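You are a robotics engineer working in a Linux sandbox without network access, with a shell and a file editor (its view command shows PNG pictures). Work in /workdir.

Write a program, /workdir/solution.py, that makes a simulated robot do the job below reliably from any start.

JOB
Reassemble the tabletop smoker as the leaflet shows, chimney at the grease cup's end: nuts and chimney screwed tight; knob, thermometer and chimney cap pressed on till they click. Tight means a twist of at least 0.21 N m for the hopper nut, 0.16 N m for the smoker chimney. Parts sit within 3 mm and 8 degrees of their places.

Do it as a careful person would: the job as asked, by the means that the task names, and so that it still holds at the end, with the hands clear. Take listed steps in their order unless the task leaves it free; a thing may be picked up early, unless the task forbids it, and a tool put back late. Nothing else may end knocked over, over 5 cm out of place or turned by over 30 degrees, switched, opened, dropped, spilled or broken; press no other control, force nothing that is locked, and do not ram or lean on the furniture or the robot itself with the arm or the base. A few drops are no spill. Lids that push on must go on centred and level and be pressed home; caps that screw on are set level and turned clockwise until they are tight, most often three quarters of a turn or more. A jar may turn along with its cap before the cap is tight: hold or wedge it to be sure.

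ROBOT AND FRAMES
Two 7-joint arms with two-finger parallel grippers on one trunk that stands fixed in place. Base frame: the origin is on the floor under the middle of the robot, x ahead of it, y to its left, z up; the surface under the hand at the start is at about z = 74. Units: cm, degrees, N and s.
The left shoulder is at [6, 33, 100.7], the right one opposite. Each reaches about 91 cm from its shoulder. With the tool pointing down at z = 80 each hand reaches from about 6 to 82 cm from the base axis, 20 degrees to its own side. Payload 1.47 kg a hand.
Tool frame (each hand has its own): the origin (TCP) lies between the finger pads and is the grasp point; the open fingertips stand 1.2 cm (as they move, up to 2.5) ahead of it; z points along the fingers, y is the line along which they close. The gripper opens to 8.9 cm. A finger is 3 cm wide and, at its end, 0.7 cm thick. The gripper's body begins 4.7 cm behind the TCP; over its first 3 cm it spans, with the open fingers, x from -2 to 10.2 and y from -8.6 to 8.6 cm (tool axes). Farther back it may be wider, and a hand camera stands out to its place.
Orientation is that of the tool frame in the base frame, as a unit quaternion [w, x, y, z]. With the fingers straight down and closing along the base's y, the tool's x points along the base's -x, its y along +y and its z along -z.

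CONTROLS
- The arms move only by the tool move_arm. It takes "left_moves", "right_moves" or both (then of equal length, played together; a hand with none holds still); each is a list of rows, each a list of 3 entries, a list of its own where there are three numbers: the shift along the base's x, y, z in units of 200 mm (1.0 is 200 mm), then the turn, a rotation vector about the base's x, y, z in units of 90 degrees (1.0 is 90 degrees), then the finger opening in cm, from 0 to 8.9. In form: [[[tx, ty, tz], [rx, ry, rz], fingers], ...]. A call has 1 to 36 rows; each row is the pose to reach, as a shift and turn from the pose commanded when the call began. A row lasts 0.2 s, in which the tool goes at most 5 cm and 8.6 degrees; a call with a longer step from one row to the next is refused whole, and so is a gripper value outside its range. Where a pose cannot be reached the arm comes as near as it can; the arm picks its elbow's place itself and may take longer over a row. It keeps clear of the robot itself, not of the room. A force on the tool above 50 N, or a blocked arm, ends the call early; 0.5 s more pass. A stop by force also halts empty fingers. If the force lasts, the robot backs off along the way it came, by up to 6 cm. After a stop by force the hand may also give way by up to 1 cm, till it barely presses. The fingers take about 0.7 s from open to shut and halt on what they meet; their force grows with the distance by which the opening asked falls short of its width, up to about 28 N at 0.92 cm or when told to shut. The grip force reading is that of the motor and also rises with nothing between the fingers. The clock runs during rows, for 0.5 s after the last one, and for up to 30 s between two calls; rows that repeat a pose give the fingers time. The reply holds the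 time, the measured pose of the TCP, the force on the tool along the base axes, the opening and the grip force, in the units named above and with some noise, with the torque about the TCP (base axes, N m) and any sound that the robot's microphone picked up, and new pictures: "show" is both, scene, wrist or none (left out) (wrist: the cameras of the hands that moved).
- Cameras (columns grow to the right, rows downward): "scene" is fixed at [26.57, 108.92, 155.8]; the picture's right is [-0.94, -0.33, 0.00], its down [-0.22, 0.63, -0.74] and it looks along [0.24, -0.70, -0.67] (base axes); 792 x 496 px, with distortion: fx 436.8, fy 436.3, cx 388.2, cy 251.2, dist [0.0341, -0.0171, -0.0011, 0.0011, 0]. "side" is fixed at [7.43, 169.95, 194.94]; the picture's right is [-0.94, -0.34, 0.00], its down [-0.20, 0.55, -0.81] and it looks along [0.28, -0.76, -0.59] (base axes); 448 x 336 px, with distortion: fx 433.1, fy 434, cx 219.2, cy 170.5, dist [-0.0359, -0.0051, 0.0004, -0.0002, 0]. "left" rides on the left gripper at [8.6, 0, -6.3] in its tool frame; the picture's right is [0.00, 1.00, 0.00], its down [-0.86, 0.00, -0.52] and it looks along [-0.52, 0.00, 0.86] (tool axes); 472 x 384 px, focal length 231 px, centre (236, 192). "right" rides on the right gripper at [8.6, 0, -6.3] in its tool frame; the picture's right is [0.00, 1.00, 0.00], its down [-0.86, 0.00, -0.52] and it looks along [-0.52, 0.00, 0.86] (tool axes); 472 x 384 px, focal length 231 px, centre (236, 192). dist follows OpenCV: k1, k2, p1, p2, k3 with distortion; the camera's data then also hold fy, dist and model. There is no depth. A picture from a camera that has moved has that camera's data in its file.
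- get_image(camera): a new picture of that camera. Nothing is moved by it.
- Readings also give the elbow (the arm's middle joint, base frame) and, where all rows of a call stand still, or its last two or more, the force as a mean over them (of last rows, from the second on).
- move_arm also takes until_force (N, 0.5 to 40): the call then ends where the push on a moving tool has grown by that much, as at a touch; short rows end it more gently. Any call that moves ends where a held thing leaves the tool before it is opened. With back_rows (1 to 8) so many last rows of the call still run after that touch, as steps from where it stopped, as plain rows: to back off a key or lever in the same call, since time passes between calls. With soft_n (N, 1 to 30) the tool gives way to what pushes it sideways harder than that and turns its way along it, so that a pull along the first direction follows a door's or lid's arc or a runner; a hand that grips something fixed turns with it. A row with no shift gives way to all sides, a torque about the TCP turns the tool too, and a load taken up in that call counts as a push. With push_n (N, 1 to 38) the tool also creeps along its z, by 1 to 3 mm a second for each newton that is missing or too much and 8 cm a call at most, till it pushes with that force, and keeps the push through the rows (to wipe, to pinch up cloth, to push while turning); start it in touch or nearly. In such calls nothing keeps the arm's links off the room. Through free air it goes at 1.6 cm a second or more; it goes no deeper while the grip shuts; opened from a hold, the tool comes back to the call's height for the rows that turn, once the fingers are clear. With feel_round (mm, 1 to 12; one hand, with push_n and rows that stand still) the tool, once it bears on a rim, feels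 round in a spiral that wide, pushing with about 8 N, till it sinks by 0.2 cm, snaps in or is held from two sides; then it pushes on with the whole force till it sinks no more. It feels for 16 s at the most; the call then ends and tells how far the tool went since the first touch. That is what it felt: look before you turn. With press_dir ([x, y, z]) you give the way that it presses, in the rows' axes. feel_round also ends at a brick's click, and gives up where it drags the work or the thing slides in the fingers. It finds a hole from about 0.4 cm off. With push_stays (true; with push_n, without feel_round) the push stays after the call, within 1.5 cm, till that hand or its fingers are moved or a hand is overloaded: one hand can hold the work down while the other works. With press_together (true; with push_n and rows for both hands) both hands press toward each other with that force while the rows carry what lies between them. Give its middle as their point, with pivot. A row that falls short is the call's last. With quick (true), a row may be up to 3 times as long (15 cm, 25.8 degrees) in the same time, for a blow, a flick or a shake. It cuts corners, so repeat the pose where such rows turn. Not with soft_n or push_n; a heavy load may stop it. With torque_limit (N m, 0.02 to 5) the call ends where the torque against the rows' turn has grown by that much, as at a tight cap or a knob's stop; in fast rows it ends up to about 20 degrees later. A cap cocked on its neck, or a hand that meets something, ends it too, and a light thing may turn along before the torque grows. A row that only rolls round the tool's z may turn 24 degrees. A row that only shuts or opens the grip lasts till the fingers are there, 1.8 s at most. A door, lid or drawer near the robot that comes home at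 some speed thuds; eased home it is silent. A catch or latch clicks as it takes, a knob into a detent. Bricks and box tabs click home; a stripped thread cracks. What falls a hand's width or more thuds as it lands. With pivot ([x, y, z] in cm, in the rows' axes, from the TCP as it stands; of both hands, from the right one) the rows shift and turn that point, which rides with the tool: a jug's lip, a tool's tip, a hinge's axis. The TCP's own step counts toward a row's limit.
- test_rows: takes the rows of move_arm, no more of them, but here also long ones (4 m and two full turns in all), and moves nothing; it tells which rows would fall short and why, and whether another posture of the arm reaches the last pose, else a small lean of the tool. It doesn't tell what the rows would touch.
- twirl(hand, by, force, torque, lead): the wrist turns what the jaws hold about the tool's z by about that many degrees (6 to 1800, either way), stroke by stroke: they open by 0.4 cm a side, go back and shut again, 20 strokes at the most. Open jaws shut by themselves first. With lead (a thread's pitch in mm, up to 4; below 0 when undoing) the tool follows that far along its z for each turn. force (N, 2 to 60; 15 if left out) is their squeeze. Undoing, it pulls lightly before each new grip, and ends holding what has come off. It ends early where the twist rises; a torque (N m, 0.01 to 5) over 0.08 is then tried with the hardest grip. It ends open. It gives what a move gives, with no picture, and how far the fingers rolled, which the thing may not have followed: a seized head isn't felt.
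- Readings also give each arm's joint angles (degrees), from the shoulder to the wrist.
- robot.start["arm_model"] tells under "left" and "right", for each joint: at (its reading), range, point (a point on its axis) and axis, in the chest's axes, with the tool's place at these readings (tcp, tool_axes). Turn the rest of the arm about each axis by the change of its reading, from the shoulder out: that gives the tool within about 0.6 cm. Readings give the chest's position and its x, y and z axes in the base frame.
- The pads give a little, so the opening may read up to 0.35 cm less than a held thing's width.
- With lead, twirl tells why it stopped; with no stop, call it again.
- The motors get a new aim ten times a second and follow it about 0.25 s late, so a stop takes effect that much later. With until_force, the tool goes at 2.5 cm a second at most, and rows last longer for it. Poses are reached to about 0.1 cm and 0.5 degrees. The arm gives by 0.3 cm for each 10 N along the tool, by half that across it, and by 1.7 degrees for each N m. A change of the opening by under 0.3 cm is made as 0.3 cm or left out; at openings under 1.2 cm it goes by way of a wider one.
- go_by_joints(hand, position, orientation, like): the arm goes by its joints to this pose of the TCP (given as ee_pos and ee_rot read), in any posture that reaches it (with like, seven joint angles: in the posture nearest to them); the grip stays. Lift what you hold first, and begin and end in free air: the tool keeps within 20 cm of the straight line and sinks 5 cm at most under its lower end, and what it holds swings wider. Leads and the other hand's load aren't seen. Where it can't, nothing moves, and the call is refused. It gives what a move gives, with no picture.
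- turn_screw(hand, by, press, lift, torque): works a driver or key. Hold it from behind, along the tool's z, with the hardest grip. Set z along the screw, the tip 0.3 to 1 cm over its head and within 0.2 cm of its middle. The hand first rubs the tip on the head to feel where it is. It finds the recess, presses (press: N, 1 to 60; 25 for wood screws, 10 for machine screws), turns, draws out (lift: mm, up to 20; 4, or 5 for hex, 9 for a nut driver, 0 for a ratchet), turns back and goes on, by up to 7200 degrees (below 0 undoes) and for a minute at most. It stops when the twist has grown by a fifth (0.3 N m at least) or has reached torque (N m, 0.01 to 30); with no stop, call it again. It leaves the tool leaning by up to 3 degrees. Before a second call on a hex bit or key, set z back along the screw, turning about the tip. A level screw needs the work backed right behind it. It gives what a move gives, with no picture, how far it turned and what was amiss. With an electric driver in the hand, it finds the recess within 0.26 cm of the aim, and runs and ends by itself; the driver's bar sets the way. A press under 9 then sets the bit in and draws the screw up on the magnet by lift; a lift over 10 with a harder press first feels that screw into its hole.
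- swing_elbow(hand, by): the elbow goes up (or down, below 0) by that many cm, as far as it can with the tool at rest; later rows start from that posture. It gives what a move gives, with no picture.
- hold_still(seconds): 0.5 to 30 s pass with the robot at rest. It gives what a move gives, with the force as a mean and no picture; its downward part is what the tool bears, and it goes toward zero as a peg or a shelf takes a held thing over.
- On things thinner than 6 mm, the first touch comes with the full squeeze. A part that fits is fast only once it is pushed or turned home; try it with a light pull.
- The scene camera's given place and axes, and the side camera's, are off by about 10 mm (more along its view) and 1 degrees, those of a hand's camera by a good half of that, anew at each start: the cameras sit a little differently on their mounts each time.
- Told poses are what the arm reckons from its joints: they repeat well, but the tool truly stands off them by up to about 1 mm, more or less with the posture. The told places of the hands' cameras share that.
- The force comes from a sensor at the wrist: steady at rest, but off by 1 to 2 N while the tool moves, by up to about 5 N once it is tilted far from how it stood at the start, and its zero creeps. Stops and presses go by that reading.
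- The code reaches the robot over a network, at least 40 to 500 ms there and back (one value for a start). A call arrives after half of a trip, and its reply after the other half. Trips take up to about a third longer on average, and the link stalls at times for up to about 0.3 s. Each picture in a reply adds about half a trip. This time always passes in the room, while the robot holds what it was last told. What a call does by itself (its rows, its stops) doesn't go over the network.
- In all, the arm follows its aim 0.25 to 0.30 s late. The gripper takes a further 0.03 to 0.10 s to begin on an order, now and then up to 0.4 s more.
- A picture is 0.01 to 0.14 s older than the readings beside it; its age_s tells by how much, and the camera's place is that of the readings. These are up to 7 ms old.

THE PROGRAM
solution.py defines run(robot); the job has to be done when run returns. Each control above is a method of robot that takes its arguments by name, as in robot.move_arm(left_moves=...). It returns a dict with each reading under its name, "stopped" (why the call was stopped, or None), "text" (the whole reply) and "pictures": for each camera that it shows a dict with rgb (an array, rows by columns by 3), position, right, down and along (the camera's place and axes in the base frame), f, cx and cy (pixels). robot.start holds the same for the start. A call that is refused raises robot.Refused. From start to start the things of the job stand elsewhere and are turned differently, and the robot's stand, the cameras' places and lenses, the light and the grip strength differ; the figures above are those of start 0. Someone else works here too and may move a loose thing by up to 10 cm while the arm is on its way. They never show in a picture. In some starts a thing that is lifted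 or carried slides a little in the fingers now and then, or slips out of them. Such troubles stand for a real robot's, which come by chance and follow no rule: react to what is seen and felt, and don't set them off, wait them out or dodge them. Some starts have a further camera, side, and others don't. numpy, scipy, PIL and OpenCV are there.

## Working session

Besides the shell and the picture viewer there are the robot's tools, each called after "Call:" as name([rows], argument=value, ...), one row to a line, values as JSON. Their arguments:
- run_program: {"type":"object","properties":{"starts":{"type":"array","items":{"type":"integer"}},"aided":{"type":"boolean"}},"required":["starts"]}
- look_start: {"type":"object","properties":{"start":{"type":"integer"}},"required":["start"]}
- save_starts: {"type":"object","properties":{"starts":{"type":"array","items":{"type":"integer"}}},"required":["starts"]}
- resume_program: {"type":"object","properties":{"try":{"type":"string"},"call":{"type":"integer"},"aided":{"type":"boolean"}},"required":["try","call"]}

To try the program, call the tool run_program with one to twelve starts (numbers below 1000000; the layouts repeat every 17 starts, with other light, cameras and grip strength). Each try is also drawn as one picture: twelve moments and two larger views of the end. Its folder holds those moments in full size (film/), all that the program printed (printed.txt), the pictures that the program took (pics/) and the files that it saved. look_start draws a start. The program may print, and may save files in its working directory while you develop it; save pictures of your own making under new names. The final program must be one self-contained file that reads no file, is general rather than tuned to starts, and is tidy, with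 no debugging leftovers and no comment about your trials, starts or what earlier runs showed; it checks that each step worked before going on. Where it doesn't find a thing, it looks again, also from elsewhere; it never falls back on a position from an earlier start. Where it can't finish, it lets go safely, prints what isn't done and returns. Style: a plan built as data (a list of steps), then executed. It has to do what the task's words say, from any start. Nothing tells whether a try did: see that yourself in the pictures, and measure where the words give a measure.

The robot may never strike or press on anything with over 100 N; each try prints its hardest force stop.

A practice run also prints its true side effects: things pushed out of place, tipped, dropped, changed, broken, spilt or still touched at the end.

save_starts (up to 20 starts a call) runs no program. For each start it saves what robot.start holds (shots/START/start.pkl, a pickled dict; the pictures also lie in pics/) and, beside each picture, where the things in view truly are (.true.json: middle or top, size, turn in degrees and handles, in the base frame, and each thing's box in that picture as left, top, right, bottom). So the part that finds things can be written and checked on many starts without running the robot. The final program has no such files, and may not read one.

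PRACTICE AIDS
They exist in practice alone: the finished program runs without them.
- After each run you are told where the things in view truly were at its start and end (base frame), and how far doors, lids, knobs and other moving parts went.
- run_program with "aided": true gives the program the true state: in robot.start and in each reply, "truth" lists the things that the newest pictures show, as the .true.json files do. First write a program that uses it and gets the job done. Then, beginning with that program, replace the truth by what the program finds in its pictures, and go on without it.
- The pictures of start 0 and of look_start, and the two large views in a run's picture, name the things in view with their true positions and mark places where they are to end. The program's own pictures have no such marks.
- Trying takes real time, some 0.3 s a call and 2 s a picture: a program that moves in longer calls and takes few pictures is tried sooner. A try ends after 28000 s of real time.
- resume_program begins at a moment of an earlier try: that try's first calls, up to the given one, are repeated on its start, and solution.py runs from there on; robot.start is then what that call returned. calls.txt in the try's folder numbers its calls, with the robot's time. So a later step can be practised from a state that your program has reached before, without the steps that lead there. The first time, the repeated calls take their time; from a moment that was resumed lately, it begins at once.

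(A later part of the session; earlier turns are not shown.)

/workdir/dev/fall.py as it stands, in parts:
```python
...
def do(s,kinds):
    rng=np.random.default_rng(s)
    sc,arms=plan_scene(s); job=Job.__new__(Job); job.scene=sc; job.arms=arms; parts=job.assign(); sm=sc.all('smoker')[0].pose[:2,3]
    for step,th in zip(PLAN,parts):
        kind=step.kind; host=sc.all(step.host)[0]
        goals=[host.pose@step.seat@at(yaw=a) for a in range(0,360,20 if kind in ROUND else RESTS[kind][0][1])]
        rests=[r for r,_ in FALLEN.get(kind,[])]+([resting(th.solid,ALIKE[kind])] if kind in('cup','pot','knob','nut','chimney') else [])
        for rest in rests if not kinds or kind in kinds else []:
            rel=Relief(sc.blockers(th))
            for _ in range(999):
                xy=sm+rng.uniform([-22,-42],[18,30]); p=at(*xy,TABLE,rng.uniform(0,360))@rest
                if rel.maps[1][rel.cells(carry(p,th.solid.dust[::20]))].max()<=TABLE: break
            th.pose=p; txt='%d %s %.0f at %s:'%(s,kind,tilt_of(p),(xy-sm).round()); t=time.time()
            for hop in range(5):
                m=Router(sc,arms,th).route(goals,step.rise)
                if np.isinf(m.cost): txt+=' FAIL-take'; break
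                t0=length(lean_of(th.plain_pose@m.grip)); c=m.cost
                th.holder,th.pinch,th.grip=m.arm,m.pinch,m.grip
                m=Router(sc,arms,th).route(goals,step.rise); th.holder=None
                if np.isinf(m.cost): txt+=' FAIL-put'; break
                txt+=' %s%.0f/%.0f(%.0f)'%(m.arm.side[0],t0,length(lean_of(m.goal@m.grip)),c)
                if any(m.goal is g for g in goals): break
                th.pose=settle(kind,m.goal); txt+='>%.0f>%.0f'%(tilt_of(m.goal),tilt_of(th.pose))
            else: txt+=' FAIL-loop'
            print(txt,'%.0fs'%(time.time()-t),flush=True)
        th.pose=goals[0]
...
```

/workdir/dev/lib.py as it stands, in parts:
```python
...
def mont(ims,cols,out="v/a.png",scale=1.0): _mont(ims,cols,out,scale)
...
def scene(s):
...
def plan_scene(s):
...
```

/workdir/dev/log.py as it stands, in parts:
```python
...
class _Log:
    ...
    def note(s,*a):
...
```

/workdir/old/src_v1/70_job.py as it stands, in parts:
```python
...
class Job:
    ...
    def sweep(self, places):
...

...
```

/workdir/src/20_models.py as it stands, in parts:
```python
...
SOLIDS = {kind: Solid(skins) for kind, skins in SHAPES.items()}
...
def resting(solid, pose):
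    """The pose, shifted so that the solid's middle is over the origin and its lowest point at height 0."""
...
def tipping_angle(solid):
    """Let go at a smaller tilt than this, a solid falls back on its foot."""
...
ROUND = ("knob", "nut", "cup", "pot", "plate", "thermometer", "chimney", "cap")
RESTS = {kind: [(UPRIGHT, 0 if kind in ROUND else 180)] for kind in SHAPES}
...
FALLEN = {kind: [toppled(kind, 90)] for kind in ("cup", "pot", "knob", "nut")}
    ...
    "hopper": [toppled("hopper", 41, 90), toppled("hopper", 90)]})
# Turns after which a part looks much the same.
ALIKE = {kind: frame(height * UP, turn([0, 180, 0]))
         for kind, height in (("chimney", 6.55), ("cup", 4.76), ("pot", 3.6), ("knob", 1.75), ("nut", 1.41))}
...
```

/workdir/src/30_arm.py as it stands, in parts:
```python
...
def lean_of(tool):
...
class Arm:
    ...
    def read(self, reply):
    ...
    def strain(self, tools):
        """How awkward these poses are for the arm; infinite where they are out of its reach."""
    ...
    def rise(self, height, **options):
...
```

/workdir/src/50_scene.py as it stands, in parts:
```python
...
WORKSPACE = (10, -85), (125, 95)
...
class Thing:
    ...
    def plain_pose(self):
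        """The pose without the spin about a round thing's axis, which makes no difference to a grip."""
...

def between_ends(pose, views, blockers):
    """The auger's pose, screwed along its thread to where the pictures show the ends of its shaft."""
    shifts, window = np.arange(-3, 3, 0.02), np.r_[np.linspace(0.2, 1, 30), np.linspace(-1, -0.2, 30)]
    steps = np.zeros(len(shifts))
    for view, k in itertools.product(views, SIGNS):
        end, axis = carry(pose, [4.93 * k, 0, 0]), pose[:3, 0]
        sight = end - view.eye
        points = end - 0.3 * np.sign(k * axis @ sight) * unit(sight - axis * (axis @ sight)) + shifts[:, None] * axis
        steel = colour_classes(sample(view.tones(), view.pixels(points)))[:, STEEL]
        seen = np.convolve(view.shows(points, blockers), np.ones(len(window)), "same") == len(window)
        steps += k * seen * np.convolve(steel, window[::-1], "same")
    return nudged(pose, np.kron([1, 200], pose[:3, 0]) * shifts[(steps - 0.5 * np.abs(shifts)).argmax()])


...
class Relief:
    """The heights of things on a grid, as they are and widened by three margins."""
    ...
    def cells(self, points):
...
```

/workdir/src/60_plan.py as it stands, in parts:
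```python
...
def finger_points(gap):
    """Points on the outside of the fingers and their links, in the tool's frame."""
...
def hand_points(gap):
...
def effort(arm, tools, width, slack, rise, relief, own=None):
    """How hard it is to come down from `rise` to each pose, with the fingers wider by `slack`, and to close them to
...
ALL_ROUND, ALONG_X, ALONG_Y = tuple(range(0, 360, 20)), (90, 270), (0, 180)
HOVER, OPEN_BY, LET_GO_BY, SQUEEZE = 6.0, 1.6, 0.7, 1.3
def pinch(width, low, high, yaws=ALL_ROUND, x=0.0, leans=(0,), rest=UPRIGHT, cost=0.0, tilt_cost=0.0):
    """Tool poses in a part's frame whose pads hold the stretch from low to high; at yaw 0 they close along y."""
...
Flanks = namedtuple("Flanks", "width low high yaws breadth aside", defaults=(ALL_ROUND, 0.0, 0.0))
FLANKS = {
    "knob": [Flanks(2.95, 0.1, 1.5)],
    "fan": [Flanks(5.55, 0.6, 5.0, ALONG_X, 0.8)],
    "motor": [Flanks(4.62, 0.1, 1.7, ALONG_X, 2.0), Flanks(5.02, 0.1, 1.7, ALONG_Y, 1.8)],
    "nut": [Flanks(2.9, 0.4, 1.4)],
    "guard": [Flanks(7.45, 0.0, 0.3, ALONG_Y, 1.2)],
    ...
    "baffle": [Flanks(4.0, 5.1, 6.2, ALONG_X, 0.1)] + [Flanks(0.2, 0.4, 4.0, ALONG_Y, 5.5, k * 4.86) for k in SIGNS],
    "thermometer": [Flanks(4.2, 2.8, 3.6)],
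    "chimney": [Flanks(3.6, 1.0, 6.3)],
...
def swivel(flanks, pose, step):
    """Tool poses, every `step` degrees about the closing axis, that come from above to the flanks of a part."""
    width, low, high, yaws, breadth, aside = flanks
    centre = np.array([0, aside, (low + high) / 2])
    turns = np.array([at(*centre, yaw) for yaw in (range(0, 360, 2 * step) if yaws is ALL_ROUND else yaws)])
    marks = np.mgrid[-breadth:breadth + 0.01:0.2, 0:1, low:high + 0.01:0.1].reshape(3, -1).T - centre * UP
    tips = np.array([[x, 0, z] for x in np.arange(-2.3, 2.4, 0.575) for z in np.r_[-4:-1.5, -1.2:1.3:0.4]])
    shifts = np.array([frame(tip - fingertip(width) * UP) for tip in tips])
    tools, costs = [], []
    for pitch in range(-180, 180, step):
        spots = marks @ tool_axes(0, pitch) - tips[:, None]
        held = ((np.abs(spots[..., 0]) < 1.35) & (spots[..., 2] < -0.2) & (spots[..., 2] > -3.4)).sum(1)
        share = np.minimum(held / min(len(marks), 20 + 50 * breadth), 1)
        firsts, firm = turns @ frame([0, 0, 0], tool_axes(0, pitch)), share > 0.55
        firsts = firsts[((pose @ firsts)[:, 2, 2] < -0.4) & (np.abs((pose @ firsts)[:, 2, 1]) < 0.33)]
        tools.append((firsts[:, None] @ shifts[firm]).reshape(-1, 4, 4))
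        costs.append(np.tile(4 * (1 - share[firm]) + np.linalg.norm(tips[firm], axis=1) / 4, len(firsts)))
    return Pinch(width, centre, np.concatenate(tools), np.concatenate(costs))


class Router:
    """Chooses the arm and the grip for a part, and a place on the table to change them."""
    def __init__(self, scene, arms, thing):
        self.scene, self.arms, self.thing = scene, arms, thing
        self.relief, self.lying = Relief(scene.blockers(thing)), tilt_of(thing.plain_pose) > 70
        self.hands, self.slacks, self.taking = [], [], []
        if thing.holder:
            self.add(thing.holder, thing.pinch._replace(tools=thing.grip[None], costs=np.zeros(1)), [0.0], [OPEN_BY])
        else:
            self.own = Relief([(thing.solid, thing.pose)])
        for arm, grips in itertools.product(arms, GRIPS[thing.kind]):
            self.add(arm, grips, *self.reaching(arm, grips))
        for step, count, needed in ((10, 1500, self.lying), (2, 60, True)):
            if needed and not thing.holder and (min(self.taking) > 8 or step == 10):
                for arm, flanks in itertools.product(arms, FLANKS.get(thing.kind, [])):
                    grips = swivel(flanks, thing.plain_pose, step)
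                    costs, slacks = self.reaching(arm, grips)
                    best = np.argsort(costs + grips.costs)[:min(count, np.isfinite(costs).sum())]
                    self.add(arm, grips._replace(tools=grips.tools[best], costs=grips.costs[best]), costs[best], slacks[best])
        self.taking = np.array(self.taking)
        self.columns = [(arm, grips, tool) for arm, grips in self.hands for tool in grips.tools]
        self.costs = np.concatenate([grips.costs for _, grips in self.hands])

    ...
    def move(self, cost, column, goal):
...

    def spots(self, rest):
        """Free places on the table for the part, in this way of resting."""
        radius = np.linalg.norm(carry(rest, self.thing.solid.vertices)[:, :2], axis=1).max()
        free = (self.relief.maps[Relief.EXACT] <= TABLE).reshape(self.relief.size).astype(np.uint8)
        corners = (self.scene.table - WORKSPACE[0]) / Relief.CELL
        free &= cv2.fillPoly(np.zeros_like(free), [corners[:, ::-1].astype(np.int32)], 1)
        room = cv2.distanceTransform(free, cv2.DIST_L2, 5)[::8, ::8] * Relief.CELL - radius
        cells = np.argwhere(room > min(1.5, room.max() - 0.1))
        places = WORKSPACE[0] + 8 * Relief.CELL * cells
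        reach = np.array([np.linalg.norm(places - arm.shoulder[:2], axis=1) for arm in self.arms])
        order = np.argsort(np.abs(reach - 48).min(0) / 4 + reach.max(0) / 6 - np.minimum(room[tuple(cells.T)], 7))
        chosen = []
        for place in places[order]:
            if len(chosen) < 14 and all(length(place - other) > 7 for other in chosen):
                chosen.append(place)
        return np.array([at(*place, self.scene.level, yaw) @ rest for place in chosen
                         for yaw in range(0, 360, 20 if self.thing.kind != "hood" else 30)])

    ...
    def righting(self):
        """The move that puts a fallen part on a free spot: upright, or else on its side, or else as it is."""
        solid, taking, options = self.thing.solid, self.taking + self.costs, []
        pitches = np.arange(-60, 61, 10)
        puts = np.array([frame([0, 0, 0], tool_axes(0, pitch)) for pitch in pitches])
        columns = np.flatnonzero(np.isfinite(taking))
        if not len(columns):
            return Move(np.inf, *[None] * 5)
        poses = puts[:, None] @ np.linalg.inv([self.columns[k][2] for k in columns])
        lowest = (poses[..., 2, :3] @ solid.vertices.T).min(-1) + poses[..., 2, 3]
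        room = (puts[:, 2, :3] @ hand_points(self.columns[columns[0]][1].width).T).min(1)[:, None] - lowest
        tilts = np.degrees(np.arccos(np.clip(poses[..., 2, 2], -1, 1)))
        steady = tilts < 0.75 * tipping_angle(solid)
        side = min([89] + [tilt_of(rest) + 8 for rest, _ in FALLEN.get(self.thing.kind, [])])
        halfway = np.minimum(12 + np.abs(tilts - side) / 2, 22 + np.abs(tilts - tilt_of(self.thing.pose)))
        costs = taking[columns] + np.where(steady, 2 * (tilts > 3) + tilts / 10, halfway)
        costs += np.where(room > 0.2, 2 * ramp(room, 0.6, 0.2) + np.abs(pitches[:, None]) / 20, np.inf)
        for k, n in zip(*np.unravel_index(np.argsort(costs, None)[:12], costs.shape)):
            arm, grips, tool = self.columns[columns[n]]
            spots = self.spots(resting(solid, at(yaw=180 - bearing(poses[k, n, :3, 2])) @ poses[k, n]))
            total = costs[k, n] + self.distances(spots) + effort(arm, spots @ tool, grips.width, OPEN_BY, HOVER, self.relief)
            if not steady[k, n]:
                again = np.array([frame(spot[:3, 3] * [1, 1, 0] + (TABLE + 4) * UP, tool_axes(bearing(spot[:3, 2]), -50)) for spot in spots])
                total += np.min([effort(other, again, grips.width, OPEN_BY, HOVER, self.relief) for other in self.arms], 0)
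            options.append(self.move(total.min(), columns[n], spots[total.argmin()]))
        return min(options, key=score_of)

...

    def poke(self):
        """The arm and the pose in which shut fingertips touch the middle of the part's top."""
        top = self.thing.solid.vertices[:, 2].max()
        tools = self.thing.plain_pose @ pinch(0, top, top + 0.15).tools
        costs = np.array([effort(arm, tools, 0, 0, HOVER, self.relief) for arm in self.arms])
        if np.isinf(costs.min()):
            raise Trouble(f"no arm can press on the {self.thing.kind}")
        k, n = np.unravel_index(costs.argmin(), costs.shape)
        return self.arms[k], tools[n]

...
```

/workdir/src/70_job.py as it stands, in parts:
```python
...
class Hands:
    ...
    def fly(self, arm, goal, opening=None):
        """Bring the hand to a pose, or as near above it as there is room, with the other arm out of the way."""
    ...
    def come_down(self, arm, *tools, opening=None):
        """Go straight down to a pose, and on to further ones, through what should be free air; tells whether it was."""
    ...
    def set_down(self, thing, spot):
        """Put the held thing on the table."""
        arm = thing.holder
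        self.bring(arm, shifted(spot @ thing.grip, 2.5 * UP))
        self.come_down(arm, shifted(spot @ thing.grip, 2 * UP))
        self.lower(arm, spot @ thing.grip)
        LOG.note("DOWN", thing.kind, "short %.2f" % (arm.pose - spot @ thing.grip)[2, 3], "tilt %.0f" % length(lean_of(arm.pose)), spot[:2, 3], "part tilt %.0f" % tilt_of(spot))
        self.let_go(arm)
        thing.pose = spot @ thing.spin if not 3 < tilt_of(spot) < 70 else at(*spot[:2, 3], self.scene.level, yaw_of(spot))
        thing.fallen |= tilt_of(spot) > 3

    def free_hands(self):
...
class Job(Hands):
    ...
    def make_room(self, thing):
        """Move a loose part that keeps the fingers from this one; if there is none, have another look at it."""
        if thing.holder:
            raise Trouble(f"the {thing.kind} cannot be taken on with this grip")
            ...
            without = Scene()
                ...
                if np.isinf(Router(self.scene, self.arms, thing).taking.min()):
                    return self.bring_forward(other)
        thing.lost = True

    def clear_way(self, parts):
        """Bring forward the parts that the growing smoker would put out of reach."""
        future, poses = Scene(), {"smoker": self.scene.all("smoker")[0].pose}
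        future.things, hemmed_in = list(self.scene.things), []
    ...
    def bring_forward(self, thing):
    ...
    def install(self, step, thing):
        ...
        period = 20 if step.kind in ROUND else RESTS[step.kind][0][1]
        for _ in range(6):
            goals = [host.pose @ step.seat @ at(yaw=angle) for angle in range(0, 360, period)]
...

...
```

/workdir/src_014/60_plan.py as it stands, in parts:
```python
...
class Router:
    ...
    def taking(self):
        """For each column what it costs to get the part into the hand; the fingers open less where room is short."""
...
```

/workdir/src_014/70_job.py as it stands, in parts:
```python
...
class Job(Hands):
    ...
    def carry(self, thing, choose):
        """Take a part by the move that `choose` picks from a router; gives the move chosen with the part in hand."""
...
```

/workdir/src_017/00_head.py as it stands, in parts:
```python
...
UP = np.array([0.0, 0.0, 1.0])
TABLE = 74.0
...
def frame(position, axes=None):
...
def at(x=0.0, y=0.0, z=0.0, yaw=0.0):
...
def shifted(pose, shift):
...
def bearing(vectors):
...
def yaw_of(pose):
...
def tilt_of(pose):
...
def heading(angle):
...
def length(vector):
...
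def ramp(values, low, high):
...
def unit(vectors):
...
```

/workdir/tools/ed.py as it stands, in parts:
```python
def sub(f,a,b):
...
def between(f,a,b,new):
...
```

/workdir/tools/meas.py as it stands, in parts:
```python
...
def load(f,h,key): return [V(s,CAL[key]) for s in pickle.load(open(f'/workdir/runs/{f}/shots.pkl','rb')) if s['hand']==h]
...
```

```bash
cd /workdir; export OMP_NUM_THREADS=1 OPENBLAS_NUM_THREADS=1; cat tools/ed.py
python - <<'E'
from tools.ed import *
sub('60_plan.py','for step, count, needed in ((10, 1500, self.lying), (2, 60, True)):','for step, count, needed in ((10, np.inf, self.lying), (2, 60, True)):')
sub('60_plan.py','''    "thermometer": [Flanks(4.2, 2.8, 3.6)],''','''    "thermometer": [Flanks(4.2, 2.8, 3.6), Flanks(0.5, 0.1, 2.3)],''')
between('60_plan.py','    def spots(self, rest):','        cells = np.argwhere(room >','''    def room(self, level):
        """For each cell the distance to the table's edge, or to anything that stands above this level."""
        free = (self.relief.maps[Relief.EXACT] <= level).reshape(self.relief.size).astype(np.uint8)
        corners = (self.scene.table - WORKSPACE[0]) / Relief.CELL
        free &= cv2.fillPoly(np.zeros_like(free), [corners[:, ::-1].astype(np.int32)], 1)
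        return cv2.distanceTransform(free, cv2.DIST_L2, 5) * Relief.CELL

    def spots(self, rest):
        """Free places on the table for the part, in this way of resting."""
        room = self.room(TABLE)[::8, ::8] - np.linalg.norm(carry(rest, self.thing.solid.vertices)[:, :2], axis=1).max()
''')
between('60_plan.py','        lowest = (poses[..., 2, :3]','            total = costs[k, n] + self.distances','''        lowest = np.array([(some[:, 2, :3] @ solid.vertices.T).min(1) + some[:, 2, 3] for some in poses])
        room = np.array([(puts[:, 2, :3] @ hand_points(grips.width).T).min(1) for _, grips in self.hands])
        room = np.repeat(room, [len(grips.tools) for _, grips in self.hands], 0)[columns].T - lowest
        tilts = np.degrees(np.arccos(np.clip(poses[..., 2, 2], -1, 1)))
        steady = tilts < 0.75 * tipping_angle(solid)
        side = min([89] + [tilt_of(rest) + 8 for rest, _ in FALLEN.get(self.thing.kind, [])])
        halfway = np.minimum(12 + np.abs(tilts - side) / 2 + 99 * (tilts > side + 16), 30 + np.abs(tilts - tilt_of(self.thing.pose)))
        costs = taking[columns] + np.where(steady, 2 * (tilts > 3) + tilts / 10, halfway)
        costs += np.where(room > -0.6, 2 * ramp(room, 0.6, 0.2) + 8 * ramp(room, 0.2, -0.6) + np.abs(pitches[:, None]) / 20, np.inf)
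        for k, n in zip(*np.unravel_index(np.argsort(costs, None)[:12], costs.shape)):
            arm, grips, tool = self.columns[columns[n]]
            rest = resting(solid, at(yaw=180 - bearing(poses[k, n, :3, 2])) @ poses[k, n])
            spots = self.spots(shifted(rest, max(0.25 - room[k, n], 0) * UP))
''')
sub('60_plan.py','''    def poke(self):''','''    def sweep(self):
        """The cost, the arm, the first pose and the shift of shut fingertips that push the part out of a tight place."""
        thing, blades, options = self.thing, pinch(0, 0.3, 1.2, ALONG_X).tools, [(np.inf, None, None, None)]
        points, floor = carry(thing.pose, thing.solid.dust[::7]), carry(thing.pose, thing.solid.vertices)[:, 2].min()
        room = self.room(floor + 0.8).ravel()
        for arm, yaw, far, behind in itertools.product(self.arms, range(0, 360, 15), (5, 10), (1.4, 3)):
            way = heading(yaw)
            rooms = room[self.relief.cells(points + np.linspace(0, far, 11)[:, None, None] * way)]
            if (rooms == 0).mean(1).max() <= (rooms[0] == 0).mean() + 0.01 and rooms[-1].min() > rooms[0].min() + 1:
                tools = at(*(thing.middle + way * (((points - thing.middle) @ way).min() - behind))[:2], floor, yaw) @ blades
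                shifts = [share * (far + behind - 0.7) * way for share in (0.33, 0.67, 1)]
                costs = np.max([effort(arm, tools, 0, 0, HOVER, self.relief, self.own)]
                               + [effort(arm, frame(shift) @ tools, 0, 0, HOVER, self.relief) for shift in shifts], 0)
                options.append((costs.min() + far / 5 - 1.5 * min(rooms[-1].min(), 6), arm, tools[costs.argmin()], shifts[-1]))
        return min(options, key=score_of)

    def poke(self):''')
sub('70_job.py','''        thing.pose = spot @ thing.spin if not 3 < tilt_of(spot) < 70 else at(*spot[:2, 3], self.scene.level, yaw_of(spot))
        thing.fallen |= tilt_of(spot) > 3
''','''        thing.pose, thing.fallen = come_to_rest(thing.kind, spot, self.scene.level) @ thing.spin, thing.fallen or tilt_of(spot) > 3

    def push_out(self, thing, arm, tool, shift):
        """Push a thing along with the shut fingertips."""
        LOG.note("SWEEP", thing.kind, arm.side, tool[:3, 3], shift, "tilt %.0f" % length(lean_of(tool)))
        self.fly(arm, shifted(tool, HOVER * UP), 0)
        if self.come_down(arm, tool):
            arm.move([shifted(tool, shift)], step=0.45, until_force=10)
            thing.pose = shifted(thing.pose, arm.pose[:3, 3] - tool[:3, 3])
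            arm.move([shifted(arm.pose, -0.5 * unit(shift))])
        arm.rise(HOVER, step=1.0)
''')
sub('70_job.py','''        """Move a loose part that keeps the fingers from this one; if there is none, have another look at it."""''','''        """Move a loose part that keeps the fingers from this one, or else push this one out; then look at it again."""''')
sub('70_job.py','''                    return self.bring_forward(other)
        thing.lost = True
''','''                    return self.bring_forward(other)
        cost, *push = Router(self.scene, self.arms, thing).sweep()
        if thing.fallen and np.isfinite(cost):
            self.push_out(thing, *push)
        thing.lost = True
''')
sub('20_models.py','''# Turns after which a part looks much the same.''','''# Turns after which a part looks much the same.''')
sub('50_scene.py','''def between_ends(''','''def come_to_rest(kind, pose, level):
    """Where a part that is let go at a pose just over the table comes to lie: in the nearest way of resting."""
    if tilt_of(pose) < 3:
        return pose
    if tilt_of(pose) < tipping_angle(SOLIDS[kind]) or kind not in ROUND + tuple(FALLEN):
        return at(*pose[:2, 3], level, yaw_of(pose))
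    rests = [at(yaw=yaw) @ rest @ at(yaw=spin) for rest, _ in RESTS[kind][1:] + FALLEN.get(kind, [])
             for yaw in range(0, 360, 10) for spin in range(0, 360, 20 if kind in ROUND else 180)]
    nearest = max(rests, key=lambda rest: (rest[:3, :3] * pose[:3, :3]).sum())
    return at(*carry(pose, SOLIDS[kind].middle)[:2], level) @ nearest


def between_ends(''')
s=open('dev/fall.py').read()
s=s.replace("""                if np.isinf(m.cost): txt+=' FAIL-take'; break
""","""                if np.isinf(m.cost):
                    c,a,tl,sh=Router(sc,arms,th).sweep()
                    if np.isinf(c): txt+=' FAIL-take'; break
                    txt+=' SWEEP%s%.0f%s'%(a.side[0],length(lean_of(tl)),sh[:2].round()); th.pose=shifted(th.pose,sh-.7*unit(sh)); continue
""").replace("txt+='>%.0f>%.0f'%(tilt_of(m.goal),tilt_of(th.pose))","txt+='>%.0f>%.0f'%(tilt_of(m.goal),tilt_of(th.pose)); e=come_to_rest(kind,m.goal,74); txt+='' if abs(tilt_of(e)-tilt_of(th.pose))<8 else '[exp %.0f]'%tilt_of(e)").replace('range(5)','range(6)')
open('dev/fall.py','w').write(s)
E
(timeout 550 python -m dev.fall 34 > v/f1.txt 2>&1 &) ; timeout 550 python -m dev.fall 40 > v/f2.txt 2>&1; sleep 15; cat v/f1.txt v/f2.txt
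```

```text
def sub(f,a,b):
    f='/workdir/src/'+f; s=open(f).read(); assert s.count(a)==1,(f,a,s.count(a)); open(f,'w').write(s.replace(a,b))
def between(f,a,b,new):
    f='/workdir/src/'+f; s=open(f).read(); assert s.count(a)==1,(f,a,s.count(a)); i=s.index(a); j=s.index(b,i) if b else len(s); open(f,'w').write(s[:i]+new+s[j:])
34 knob 90 at [13. 23.]: l30/20(12)>40>0 l20/20(5) 1s
34 knob 180 at [17. 24.]: l60/20(33)>100>90 l40/10(11)>40>0 l0/0(1) 2s
34 fan 90 at [18. 24.]: l0/0(20)>90>90 l30/60(11)>0>0 l25/25(5) 2s
34 motor 97 at [ 16. -14.]: l21/40(21)>36>0 r0/0(1) 1s
34 motor 104 at [16. 25.]: l4/10(24)>90>90[exp 104] l50/40(8)>0>0 l0/0(1) 2s
34 motor 180 at [13. 11.]: l0/0(40)>180>180 l60/30(24)>90>90[exp 104] l50/40(8)>0>0 l0/0(1) 3s
34 hopper 41 at [15. 19.]: l5/46(4) 0s
34 hopper 90 at [14. 20.]: FAIL-take 0s
34 nut 90 at [-12.  21.]: l20/40(13)>30>0 l20/20(4) 1s
34 nut 180 at [-20.  22.]: l0/0(41)>180>180[exp 90] l0/0(39)>180>180[exp 90] l0/0(39)>180>180[exp 90] l0/0(39)>180>180[exp 90] l0/0(39)>180>180[exp 90] l0/0(39)>180>180[exp 90] FAIL-loop 6s
34 nut 90 at [15.  5.]: l11/50(22)>30>0 l8/8(4) 1s
34 nut 180 at [-11.  18.]: l0/0(43)>180>180[exp 90] l0/0(39)>180>180[exp 90] l0/0(39)>180>180[exp 90] l0/0(39)>180>180[exp 90] l0/0(39)>180>180[exp 90] l0/0(39)>180>180[exp 90] FAIL-loop 6s
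34 guard 155 at [  1. -37.]: r65/50(27)>90>90[exp 155] r60/30(9)>0>0 r0/0(1) 1s
34 cup 90 at [  5. -37.]: r20/20(23)>90>90 r60/30(7)>0>0 l30/30(4) 2s
34 cup 180 at [-17.  25.]: l50/40(27)>90>90 l50/40(7)>0>0 l8/8(2) 2s
34 pot 90 at [-15.  -1.]: l50/40(9)>0>0 l8/8(2) 1s
34 pot 180 at [ -7. -41.]: r60/30(22)>90>90 r60/30(7)>0>0 r14/14(4) 2s
34 plate 118 at [-21.  -2.]: l20/60(15)>50>0 l0/0(4) 1s
34 baffle 90 at [-11. -36.]: r10/50(11)>30>0 l14/14(4) 1s
34 baffle 90 at [-13. -37.]: r38/50(14)>2>0 l14/14(4) 1s
34 thermometer 57 at [-22. -11.]: l43/14(4) 0s
34 thermometer 180 at [ -0. -42.]: r60/40(31)>80>57 l57/0(5) 2s
34 chimney 180 at [14. 16.]: l60/30(23)>90>90 l60/30(8)>0>0 l0/0(0) 2s
34 cap 126 at [10. 25.]: l26/50(16)>50>0 l0/0(0) 1s
34 cap 180 at [ -3. -41.]: r60/30(22)>90>126 r66/10(12)>50>0 l14/14(4) 2s
40 knob 90 at [-20.   8.]: l10/10(28)>90>90 l40/10(11)>40>0 l0/0(3) 2s
40 knob 180 at [-13. -21.]: r60/20(35)>100>90 r50/0(10)>40>0 r0/0(1) 2s
40 fan 90 at [15.  0.]: FAIL-take 1s
40 motor 97 at [18. 17.]: l7/60(13)>30>0 l8/8(3) 1s
40 motor 104 at [16. 26.]: l24/60(13)>20>0 l8/8(3) 1s
40 motor 180 at [-12.  15.]: l50/40(24)>90>90 l50/10(9)>30>0 r0/0(3) 2s
40 hopper 41 at [16. 25.]: l41/0(3) 0s
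40 hopper 90 at [17. 11.]: SWEEPl8[ 2. -7.] FAIL-take 0s
40 nut 90 at [12.  1.]: FAIL-take 2s
40 nut 180 at [ -9. -39.]: r0/0(39)>180>180[exp 90] r0/0(39)>180>180[exp 90] r0/0(39)>180>180[exp 90] r0/0(39)>180>180[exp 90] r0/0(39)>180>180[exp 90] r0/0(39)>180>180[exp 90] FAIL-loop 7s
40 nut 90 at [13. 13.]: l10/60(18)>20>0 r14/14(5) 1s
40 nut 180 at [-17.  12.]: l0/0(40)>180>180[exp 90] l0/0(39)>180>180[exp 90] l0/0(39)>180>180[exp 90] l0/0(39)>180>180[exp 90] l0/0(39)>180>180[exp 90] l0/0(39)>180>180[exp 90] FAIL-loop 6s
40 guard 155 at [-14. -39.]: r25/40(25)>90>90[exp 155] r60/0(9)>30>0 r0/0(1) 1s
40 cup 90 at [-16. -19.]: l60/30(9)>0>0 l8/8(2) 1s
40 cup 180 at [-18. -15.]: r60/30(23)>90>90 r50/40(7)>0>0 l30/30(7) 5s
40 pot 90 at [14. 11.]: l60/60(33)>90>90 l30/60(10)>0>0 l8/8(2) 2s
40 pot 180 at [-15.   1.]: l60/30(25)>90>90 r60/30(8)>0>0 r8/8(3) 3s
40 plate 118 at [-14.   8.]: l48/20(20)>54>0 l0/0(4) 2s
40 baffle 90 at [-17.  28.]: l60/30(9)>0>0 l0/0(0) 1s
40 baffle 90 at [-21.  10.]: l40/50(11)>0>0 l0/0(0) 1s
40 thermometer 57 at [ 4. 30.]: l22/35(4) 0s
40 thermometer 180 at [-15.   4.]: l60/40(32)>80>57 l37/20(4) 2s
40 chimney 180 at [ 9. 23.]: l60/30(22)>90>90 l60/30(7)>0>0 l0/0(0) 2s
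40 cap 126 at [-18. -20.]: r50/30(14)>50>0 r30/30(4) 1s
40 cap 180 at [-21. -12.]: r50/40(24)>90>126 r66/10(12)>50>0 r30/30(4) 2s
```

```bash
cd /workdir; export OMP_NUM_THREADS=1 OPENBLAS_NUM_THREADS=1
python - <<'E'
from tools.ed import *
between('50_scene.py','def come_to_rest(','def between_ends(','')
sub('70_job.py','''        thing.pose, thing.fallen = come_to_rest(thing.kind, spot, self.scene.level) @ thing.spin, thing.fallen or tilt_of(spot) > 3
''','''        if tilt_of(spot) > 3:
            rest = resting(thing.solid, spot) if tilt_of(spot) > 70 else at(yaw=yaw_of(spot))
            spot, thing.fallen = at(*carry(spot, thing.solid.middle)[:2], self.scene.level) @ rest, True
        thing.pose = spot @ thing.spin
''')
sub('60_plan.py','share > 0.55','share > 0.4')
s=open('dev/fall.py').read()
s=s.replace("; e=come_to_rest(kind,m.goal,74); txt+='' if abs(tilt_of(e)-tilt_of(th.pose))<8 else '[exp %.0f]'%tilt_of(e)","")
s=s.replace("if np.isinf(c): txt+=' FAIL-take'; break","if np.isinf(c): txt+=' FAIL-take'; pickle.dump(([(t.kind,t.pose) for t in sc.things],sc.things.index(th),sc.table),open('v/fail_%d_%s.pkl'%(s,kind),'wb')); break")
open('dev/fall.py','w').write(s)
E
(timeout 550 python -m dev.fall 34,36,37 nut > v/f1.txt 2>&1 &) ; timeout 550 python -m dev.fall 40 > v/f2.txt 2>&1; sleep 5; cat v/f1.txt; grep -e nut -e FAIL v/f2.txt
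cat > dev/t1.py <<'E'
from dev.lib import *
import sys
ims=[]
for f in sorted(glob.glob('v/fail_*.pkl')):
    T,i,tb=pickle.load(open(f,'rb')); rel=Relief([(SOLIDS[k],p) for j,(k,p) in enumerate(T) if j!=i]); own=Relief([(SOLIDS[T[i][0]],T[i][1])])
    h=np.clip((rel.maps[0].reshape(rel.size)-74)*12+40*(rel.maps[0].reshape(rel.size)>74),0,255).astype(np.uint8); im=cv2.cvtColor(h,cv2.COLOR_GRAY2BGR); im[own.maps[0].reshape(rel.size)>74]=(0,0,255)
    cv2.polylines(im,[((tb-WORKSPACE[0])/.25)[:,::-1].astype(np.int32)],True,(0,255,0))
    im=im[:400,100:620][::-1,::-1].copy(); cv2.putText(im,f[7:],(5,15),0,.5,(255,255,0)); ims.append(im)
mont(ims,3)
E
python -m dev.t1
```

```text
34 nut 90 at [13. 23.]: l40/20(13)>30>0 l20/20(4) 1s
34 nut 180 at [17. 24.]: l0/0(42)>180>180 l0/0(39)>180>180 l0/0(39)>180>180 l0/0(39)>180>180 l0/0(39)>180>180 l0/0(39)>180>180 FAIL-loop 6s
34 nut 90 at [18. 24.]: l10/10(21)>90>90 l60/0(10)>30>0 l0/0(1) 2s
34 nut 180 at [12. -0.]: FAIL-take 5s
36 nut 90 at [-15. -13.]: r10/10(20)>90>90 l50/10(11)>30>0 l30/30(5) 2s
36 nut 180 at [-16. -18.]: l0/0(42)>180>180 r0/0(39)>180>180 r0/0(39)>180>180 r0/0(39)>180>180 r0/0(39)>180>180 r0/0(39)>180>180 FAIL-loop 7s
36 nut 90 at [-11.  13.]: l10/10(27)>90>90 l20/40(12)>30>0 l0/0(1) 2s
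36 nut 180 at [  3. -40.]: r0/0(39)>180>180 r0/0(39)>180>180 r0/0(39)>180>180 r0/0(39)>180>180 r0/0(39)>180>180 r0/0(39)>180>180 FAIL-loop 6s
37 nut 90 at [-12. -33.]: r20/40(13)>30>0 r20/20(4) 1s
37 nut 180 at [-14. -22.]: SWEEPr46[-3. 10.] r0/0(39)>180>180 r0/0(38)>180>180 r0/0(38)>180>180 r0/0(38)>180>180 r0/0(38)>180>180 FAIL-loop 16s
37 nut 90 at [  9. -42.]: r20/40(14)>30>0 r0/0(1) 1s
40 fan 90 at [15.  0.]: FAIL-take 1s
40 hopper 90 at [17. 11.]: SWEEPl8[ 2. -7.] FAIL-take 1s
40 nut 90 at [12.  1.]: FAIL-take 2s
40 nut 180 at [ -9. -39.]: r0/0(39)>180>180 r0/0(39)>180>180 r0/0(39)>180>180 r0/0(39)>180>180 r0/0(39)>180>180 r0/0(39)>180>180 FAIL-loop 7s
40 nut 90 at [13. 13.]: l10/60(18)>20>0 r14/14(5) 1s
40 nut 180 at [-17.  12.]: l0/0(40)>180>180 l0/0(39)>180>180 l0/0(39)>180>180 l0/0(39)>180>180 l0/0(39)>180>180 l0/0(39)>180>180 FAIL-loop 6s
```

View /workdir/v/a.png

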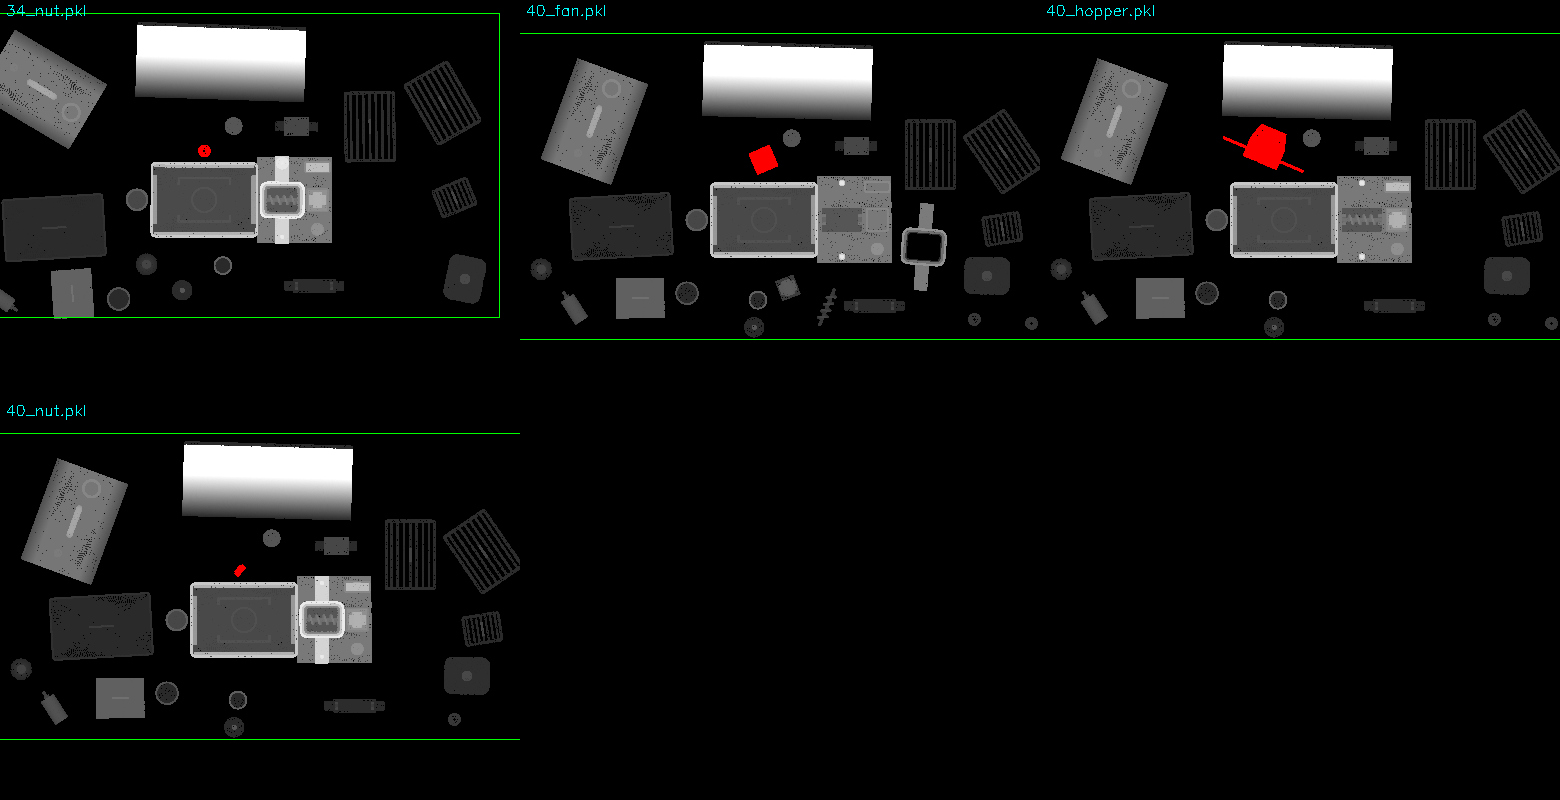

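```bash
cd /workdir; export OMP_NUM_THREADS=1 OPENBLAS_NUM_THREADS=1
cat > dev/t1.py <<'E'
from dev.lib import *
sc,arms=plan_scene(40)
T,i,tb=pickle.load(open('v/fail_40_fan.pkl','rb')); sc.things=[Thing(*t) for t in T]; thing=sc.things[i]; self=Router(sc,arms,thing)
blades=pinch(0, 0.3, 1.2, ALONG_X).tools
points, floor = carry(thing.pose, thing.solid.dust[::7]), carry(thing.pose, thing.solid.vertices)[:, 2].min()
room = self.room(floor + 0.8).ravel()
for yaw in range(0,360,15):
  for far in (5,10):
    way = heading(yaw); rooms = room[self.relief.cells(points + np.linspace(0, far, 11)[:, None, None] * way)]
    if (rooms==0).mean(1).max()>.01: continue
    tools = at(*(thing.middle + way * (((points - thing.middle) @ way).min() - 1.4))[:2], floor, yaw) @ blades
    print(yaw,far,rooms.min(1)[[0,-1]].round(1),[(np.isfinite(a.strain(tools)).sum(),np.isfinite(effort(a,tools,0,0,HOVER,self.relief)).sum(),np.isfinite(effort(a,tools,0,0,HOVER,self.relief,self.own)).sum(),np.isfinite(effort(a,frame(far*way)@tools,0,0,HOVER,self.relief)).sum()) for a in arms[:1]])
th=Thing('nut',at(40,-40,74)@resting(SOLIDS['nut'],ALIKE['nut'])); sc.things=[th]
g=swivel(FLANKS['nut'][0],th.plain_pose,10); tl=th.plain_pose@g.tools; t=np.degrees(np.arccos(-tl[:,2,2])).round(); low=(tl[:,2,:3]@finger_points(2.9).T).min(1)+tl[:,2,3]-74
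for a in np.unique(t): print(a,(t==a).sum(),low[t==a].max().round(2))
E
python -m dev.t1 | sed 's/np.int64//g'
```

```text
0 5 [2.  1.6] [((34), (0), (0), (23))]
15 5 [2.  2.6] [((28), (0), (0), (6))]
30 5 [2.  3.2] [((26), (0), (0), (2))]
45 5 [2. 4.] [((24), (0), (0), (1))]
45 10 [2.  0.5] [((24), (0), (0), (5))]
60 5 [2.  4.5] [((12), (0), (0), (0))]
60 10 [2.  2.5] [((12), (0), (0), (2))]
75 5 [2.  3.2] [((11), (0), (0), (0))]
75 10 [2.  4.8] [((11), (0), (0), (1))]
90 5 [2. 2.] [((22), (0), (0), (0))]
90 10 [2. 2.] [((22), (0), (0), (1))]
105 5 [2.  0.8] [((22), (1), (1), (1))]
255 5 [2.  0.8] [((12), (1), (1), (0))]
345 5 [2.  0.5] [((42), (0), (0), (15))]
0.0 270 0.11
10.0 540 0.06
20.0 540 0.01
30.0 540 -0.01
40.0 540 -0.02
50.0 540 -0.02
60.0 540 0.01
```

```bash
cd /workdir; export OMP_NUM_THREADS=1 OPENBLAS_NUM_THREADS=1
python - <<'E'
from tools.ed import *
sub('60_plan.py','np.r_[-4:-1.5, -1.2:1.3:0.4]])','np.r_[-4:-1.5, -1.2:1.3:0.4, 0.2]])')
sub('60_plan.py','''        thing, blades, options = self.thing, pinch(0, 0.3, 1.2, ALONG_X).tools, [(np.inf, None, None, None)]
''','''        thing, options = self.thing, [(np.inf, None, None, None)]
        blades = pinch(0, 0.4, 1.2, ALONG_X + ALONG_Y, leans=(0, 18, -18)).tools
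''')
sub('60_plan.py','(5, 10), (1.4, 3)):','(5, 10), (2.1, 3.5)):')
sub('60_plan.py','(far + behind - 0.7) * way','(far + behind - 1) * way')
E
rm v/fail_*; (timeout 550 python -m dev.fall 34,36,37 nut fan guard knob > v/f1.txt 2>&1 &) ; timeout 550 python -m dev.fall 40 > v/f2.txt 2>&1; sleep 25; cat v/f1.txt; grep -e nut -e FAIL -e SWEEP v/f2.txt
```

```text
34 knob 90 at [13. 23.]: l30/20(12)>40>0 l20/20(5) 1s
34 knob 180 at [17. 24.]: l60/30(33)>90>90 l40/10(11)>40>0 l0/0(1) 2s
34 fan 90 at [18. 24.]: l0/0(20)>90>90 l30/60(11)>0>0 l25/25(5) 2s
34 nut 90 at [12. -0.]: l4/0(29)>88>90 l60/0(10)>30>0 l20/20(4) 2s
34 nut 180 at [ 16. -14.]: l10/10(54)>180>180 l60/30(30)>90>90 l30/30(12)>30>0 l20/20(4) 5s
34 nut 90 at [ -4. -40.]: r60/0(9)>30>0 r0/0(1) 1s
34 nut 180 at [-17. -26.]: r60/30(33)>90>90 r60/0(9)>30>0 r0/0(1) 2s
34 guard 155 at [16. 25.]: l3/60(38)>92>92 r62/30(10)>0>0 r8/8(2) 2s
36 knob 90 at [-15. -13.]: r10/10(20)>90>90 l50/0(10)>40>0 r0/0(1) 2s
36 knob 180 at [14. 25.]: l60/30(35)>90>90 l60/0(9)>30>0 r0/0(1) 2s
36 fan 90 at [15.  7.]: FAIL-take 1s
36 nut 90 at [-17. -38.]: r60/0(9)>30>0 r25/25(4) 1s
36 nut 180 at [ 4. 20.]: l0/0(41)>180>180 r60/30(30)>90>90 l60/0(9)>30>0 l30/30(5) 3s
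36 nut 90 at [13. -6.]: FAIL-take 1s
36 nut 180 at [ 14. -28.]: FAIL-take 4s
36 guard 155 at [  2. -41.]: r25/40(23)>90>90 r60/0(9)>30>0 r0/0(2) 2s
37 knob 90 at [-14. -22.]: r20/40(18)>38>0 r0/0(1) 3s
37 knob 180 at [  9. -42.]: r0/0(38)>180>180 r60/30(29)>90>90 r60/0(9)>30>0 r0/0(1) 3s
37 fan 90 at [-11.  16.]: l28/50(18)>12>12 l4/8(8)>0>0 r0/0(2) 2s
37 nut 90 at [17. 15.]: l16/0(19)>88>90 l50/10(11)>30>0 l35/35(6) 2s
37 nut 180 at [  3. -41.]: r60/30(30)>90>90 r60/0(10)>30>0 r20/20(4) 2s
37 nut 90 at [-16.   7.]: l12/0(21)>90>90 l40/20(12)>30>0 r0/0(2) 3s
37 nut 180 at [14. 22.]: l60/20(34)>100>90 l40/20(13)>30>0 l0/0(2) 2s
37 guard 155 at [-12.  16.]: FAIL-take 1s
40 fan 90 at [15.  0.]: FAIL-take 1s
40 hopper 90 at [17. 11.]: SWEEPl0[ 2. -6.] FAIL-take 1s
40 nut 90 at [12.  1.]: FAIL-take 3s
40 nut 180 at [ -9. -39.]: r60/30(30)>90>90 r20/40(12)>30>0 r0/0(1) 2s
40 nut 90 at [13. 13.]: l10/60(18)>20>0 r14/14(5) 1s
40 nut 180 at [-17.  12.]: l50/30(36)>100>90 l30/30(13)>30>0 l0/0(1) 3s
```

```bash
cd /workdir; export OMP_NUM_THREADS=1 OPENBLAS_NUM_THREADS=1
cat > dev/t1.py <<'E'
from dev.lib import *
ims=[]
for f in sorted(glob.glob('v/fail_3*.pkl')):
    T,i,tb=pickle.load(open(f,'rb')); sc,arms=plan_scene(int(f[7:9])); sc.things=[Thing(*t) for t in T]; thing=sc.things[i]; self=Router(sc,arms,thing); rel,own=self.relief,self.own
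    h=np.clip((rel.maps[0].reshape(rel.size)-74)*12+40*(rel.maps[0].reshape(rel.size)>74),0,255).astype(np.uint8); im=cv2.cvtColor(h,cv2.COLOR_GRAY2BGR); im[own.maps[0].reshape(rel.size)>74]=(0,0,255)
    im=im[:400,200:560][::-1,::-1].copy(); cv2.putText(im,f[7:],(5,15),0,.5,(255,255,0)); ims.append(im)
    blades=pinch(0, 0.4, 1.2, ALONG_X + ALONG_Y, leans=(0, 18, -18)).tools
    points, floor = carry(thing.pose, thing.solid.dust[::7]), carry(thing.pose, thing.solid.vertices)[:, 2].min()
    room = self.room(floor + 0.8).ravel(); print(f,thing.middle)
    for yaw in range(0,360,30):
      for far in (5,10):
        way = heading(yaw); rooms = room[self.relief.cells(points + np.linspace(0, far, 11)[:, None, None] * way)]
        if (rooms==0).mean(1).max()>.01: continue
        tools = at(*(thing.middle + way * (((points - thing.middle) @ way).min() - 2.1))[:2], floor, yaw) @ blades
        print(yaw,far,rooms.min(1)[[0,-1]].round(1),[[int(np.isfinite(x).sum()) for x in (a.strain(tools),effort(a,tools,0,0,HOVER,self.relief),effort(a,tools,0,0,HOVER,self.relief,self.own),effort(a,frame(far*way)@tools,0,0,HOVER,self.relief))] for a in arms])
mont(ims,3)
E
python -m dev.t1
```

```text
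v/fail_36_fan.pkl [80.12995759 26.10883073 75.        ]
60 5 [1.5 1.8] [[111, 0, 0, 0], [0, 0, 0, 0]]
90 5 [1.5 2.2] [[69, 0, 0, 0], [0, 0, 0, 0]]
90 10 [1.5 1.8] [[69, 0, 0, 1], [0, 0, 0, 0]]
330 5 [1.5 0. ] [[132, 0, 0, 0], [0, 0, 0, 0]]
v/fail_36_nut.pkl [78.71212368 -9.3025481  74.705     ]
0 5 [1.5 1. ] [[52, 0, 0, 0], [107, 0, 0, 0]]
0 10 [1.5 1.6] [[52, 0, 0, 0], [107, 0, 0, 1]]
90 5 [1.5 1.2] [[10, 0, 0, 0], [75, 8, 8, 0]]
90 10 [1.5 1.5] [[10, 0, 0, 0], [75, 8, 8, 0]]
270 5 [1.5 1.9] [[40, 0, 0, 0], [71, 0, 0, 0]]
270 10 [1.5 2.5] [[40, 0, 0, 0], [71, 0, 0, 20]]
300 5 [1.5 4.1] [[52, 0, 0, 0], [66, 0, 0, 0]]
300 10 [1.5 3.8] [[52, 0, 0, 0], [66, 0, 0, 15]]
330 5 [1.5 3.5] [[21, 0, 0, 0], [104, 0, 0, 0]]
330 10 [1.5 6.2] [[21, 0, 0, 0], [104, 0, 0, 13]]
v/fail_37_guard.pkl [52.91817864 25.15005747 75.18330737]
210 5 [0.7 1.1] [[234, 1, 0, 35], [35, 0, 0, 8]]
240 5 [0.7 0.2] [[242, 0, 0, 57], [40, 0, 0, 22]]
240 10 [0.7 0. ] [[242, 0, 0, 65], [40, 0, 0, 50]]
```

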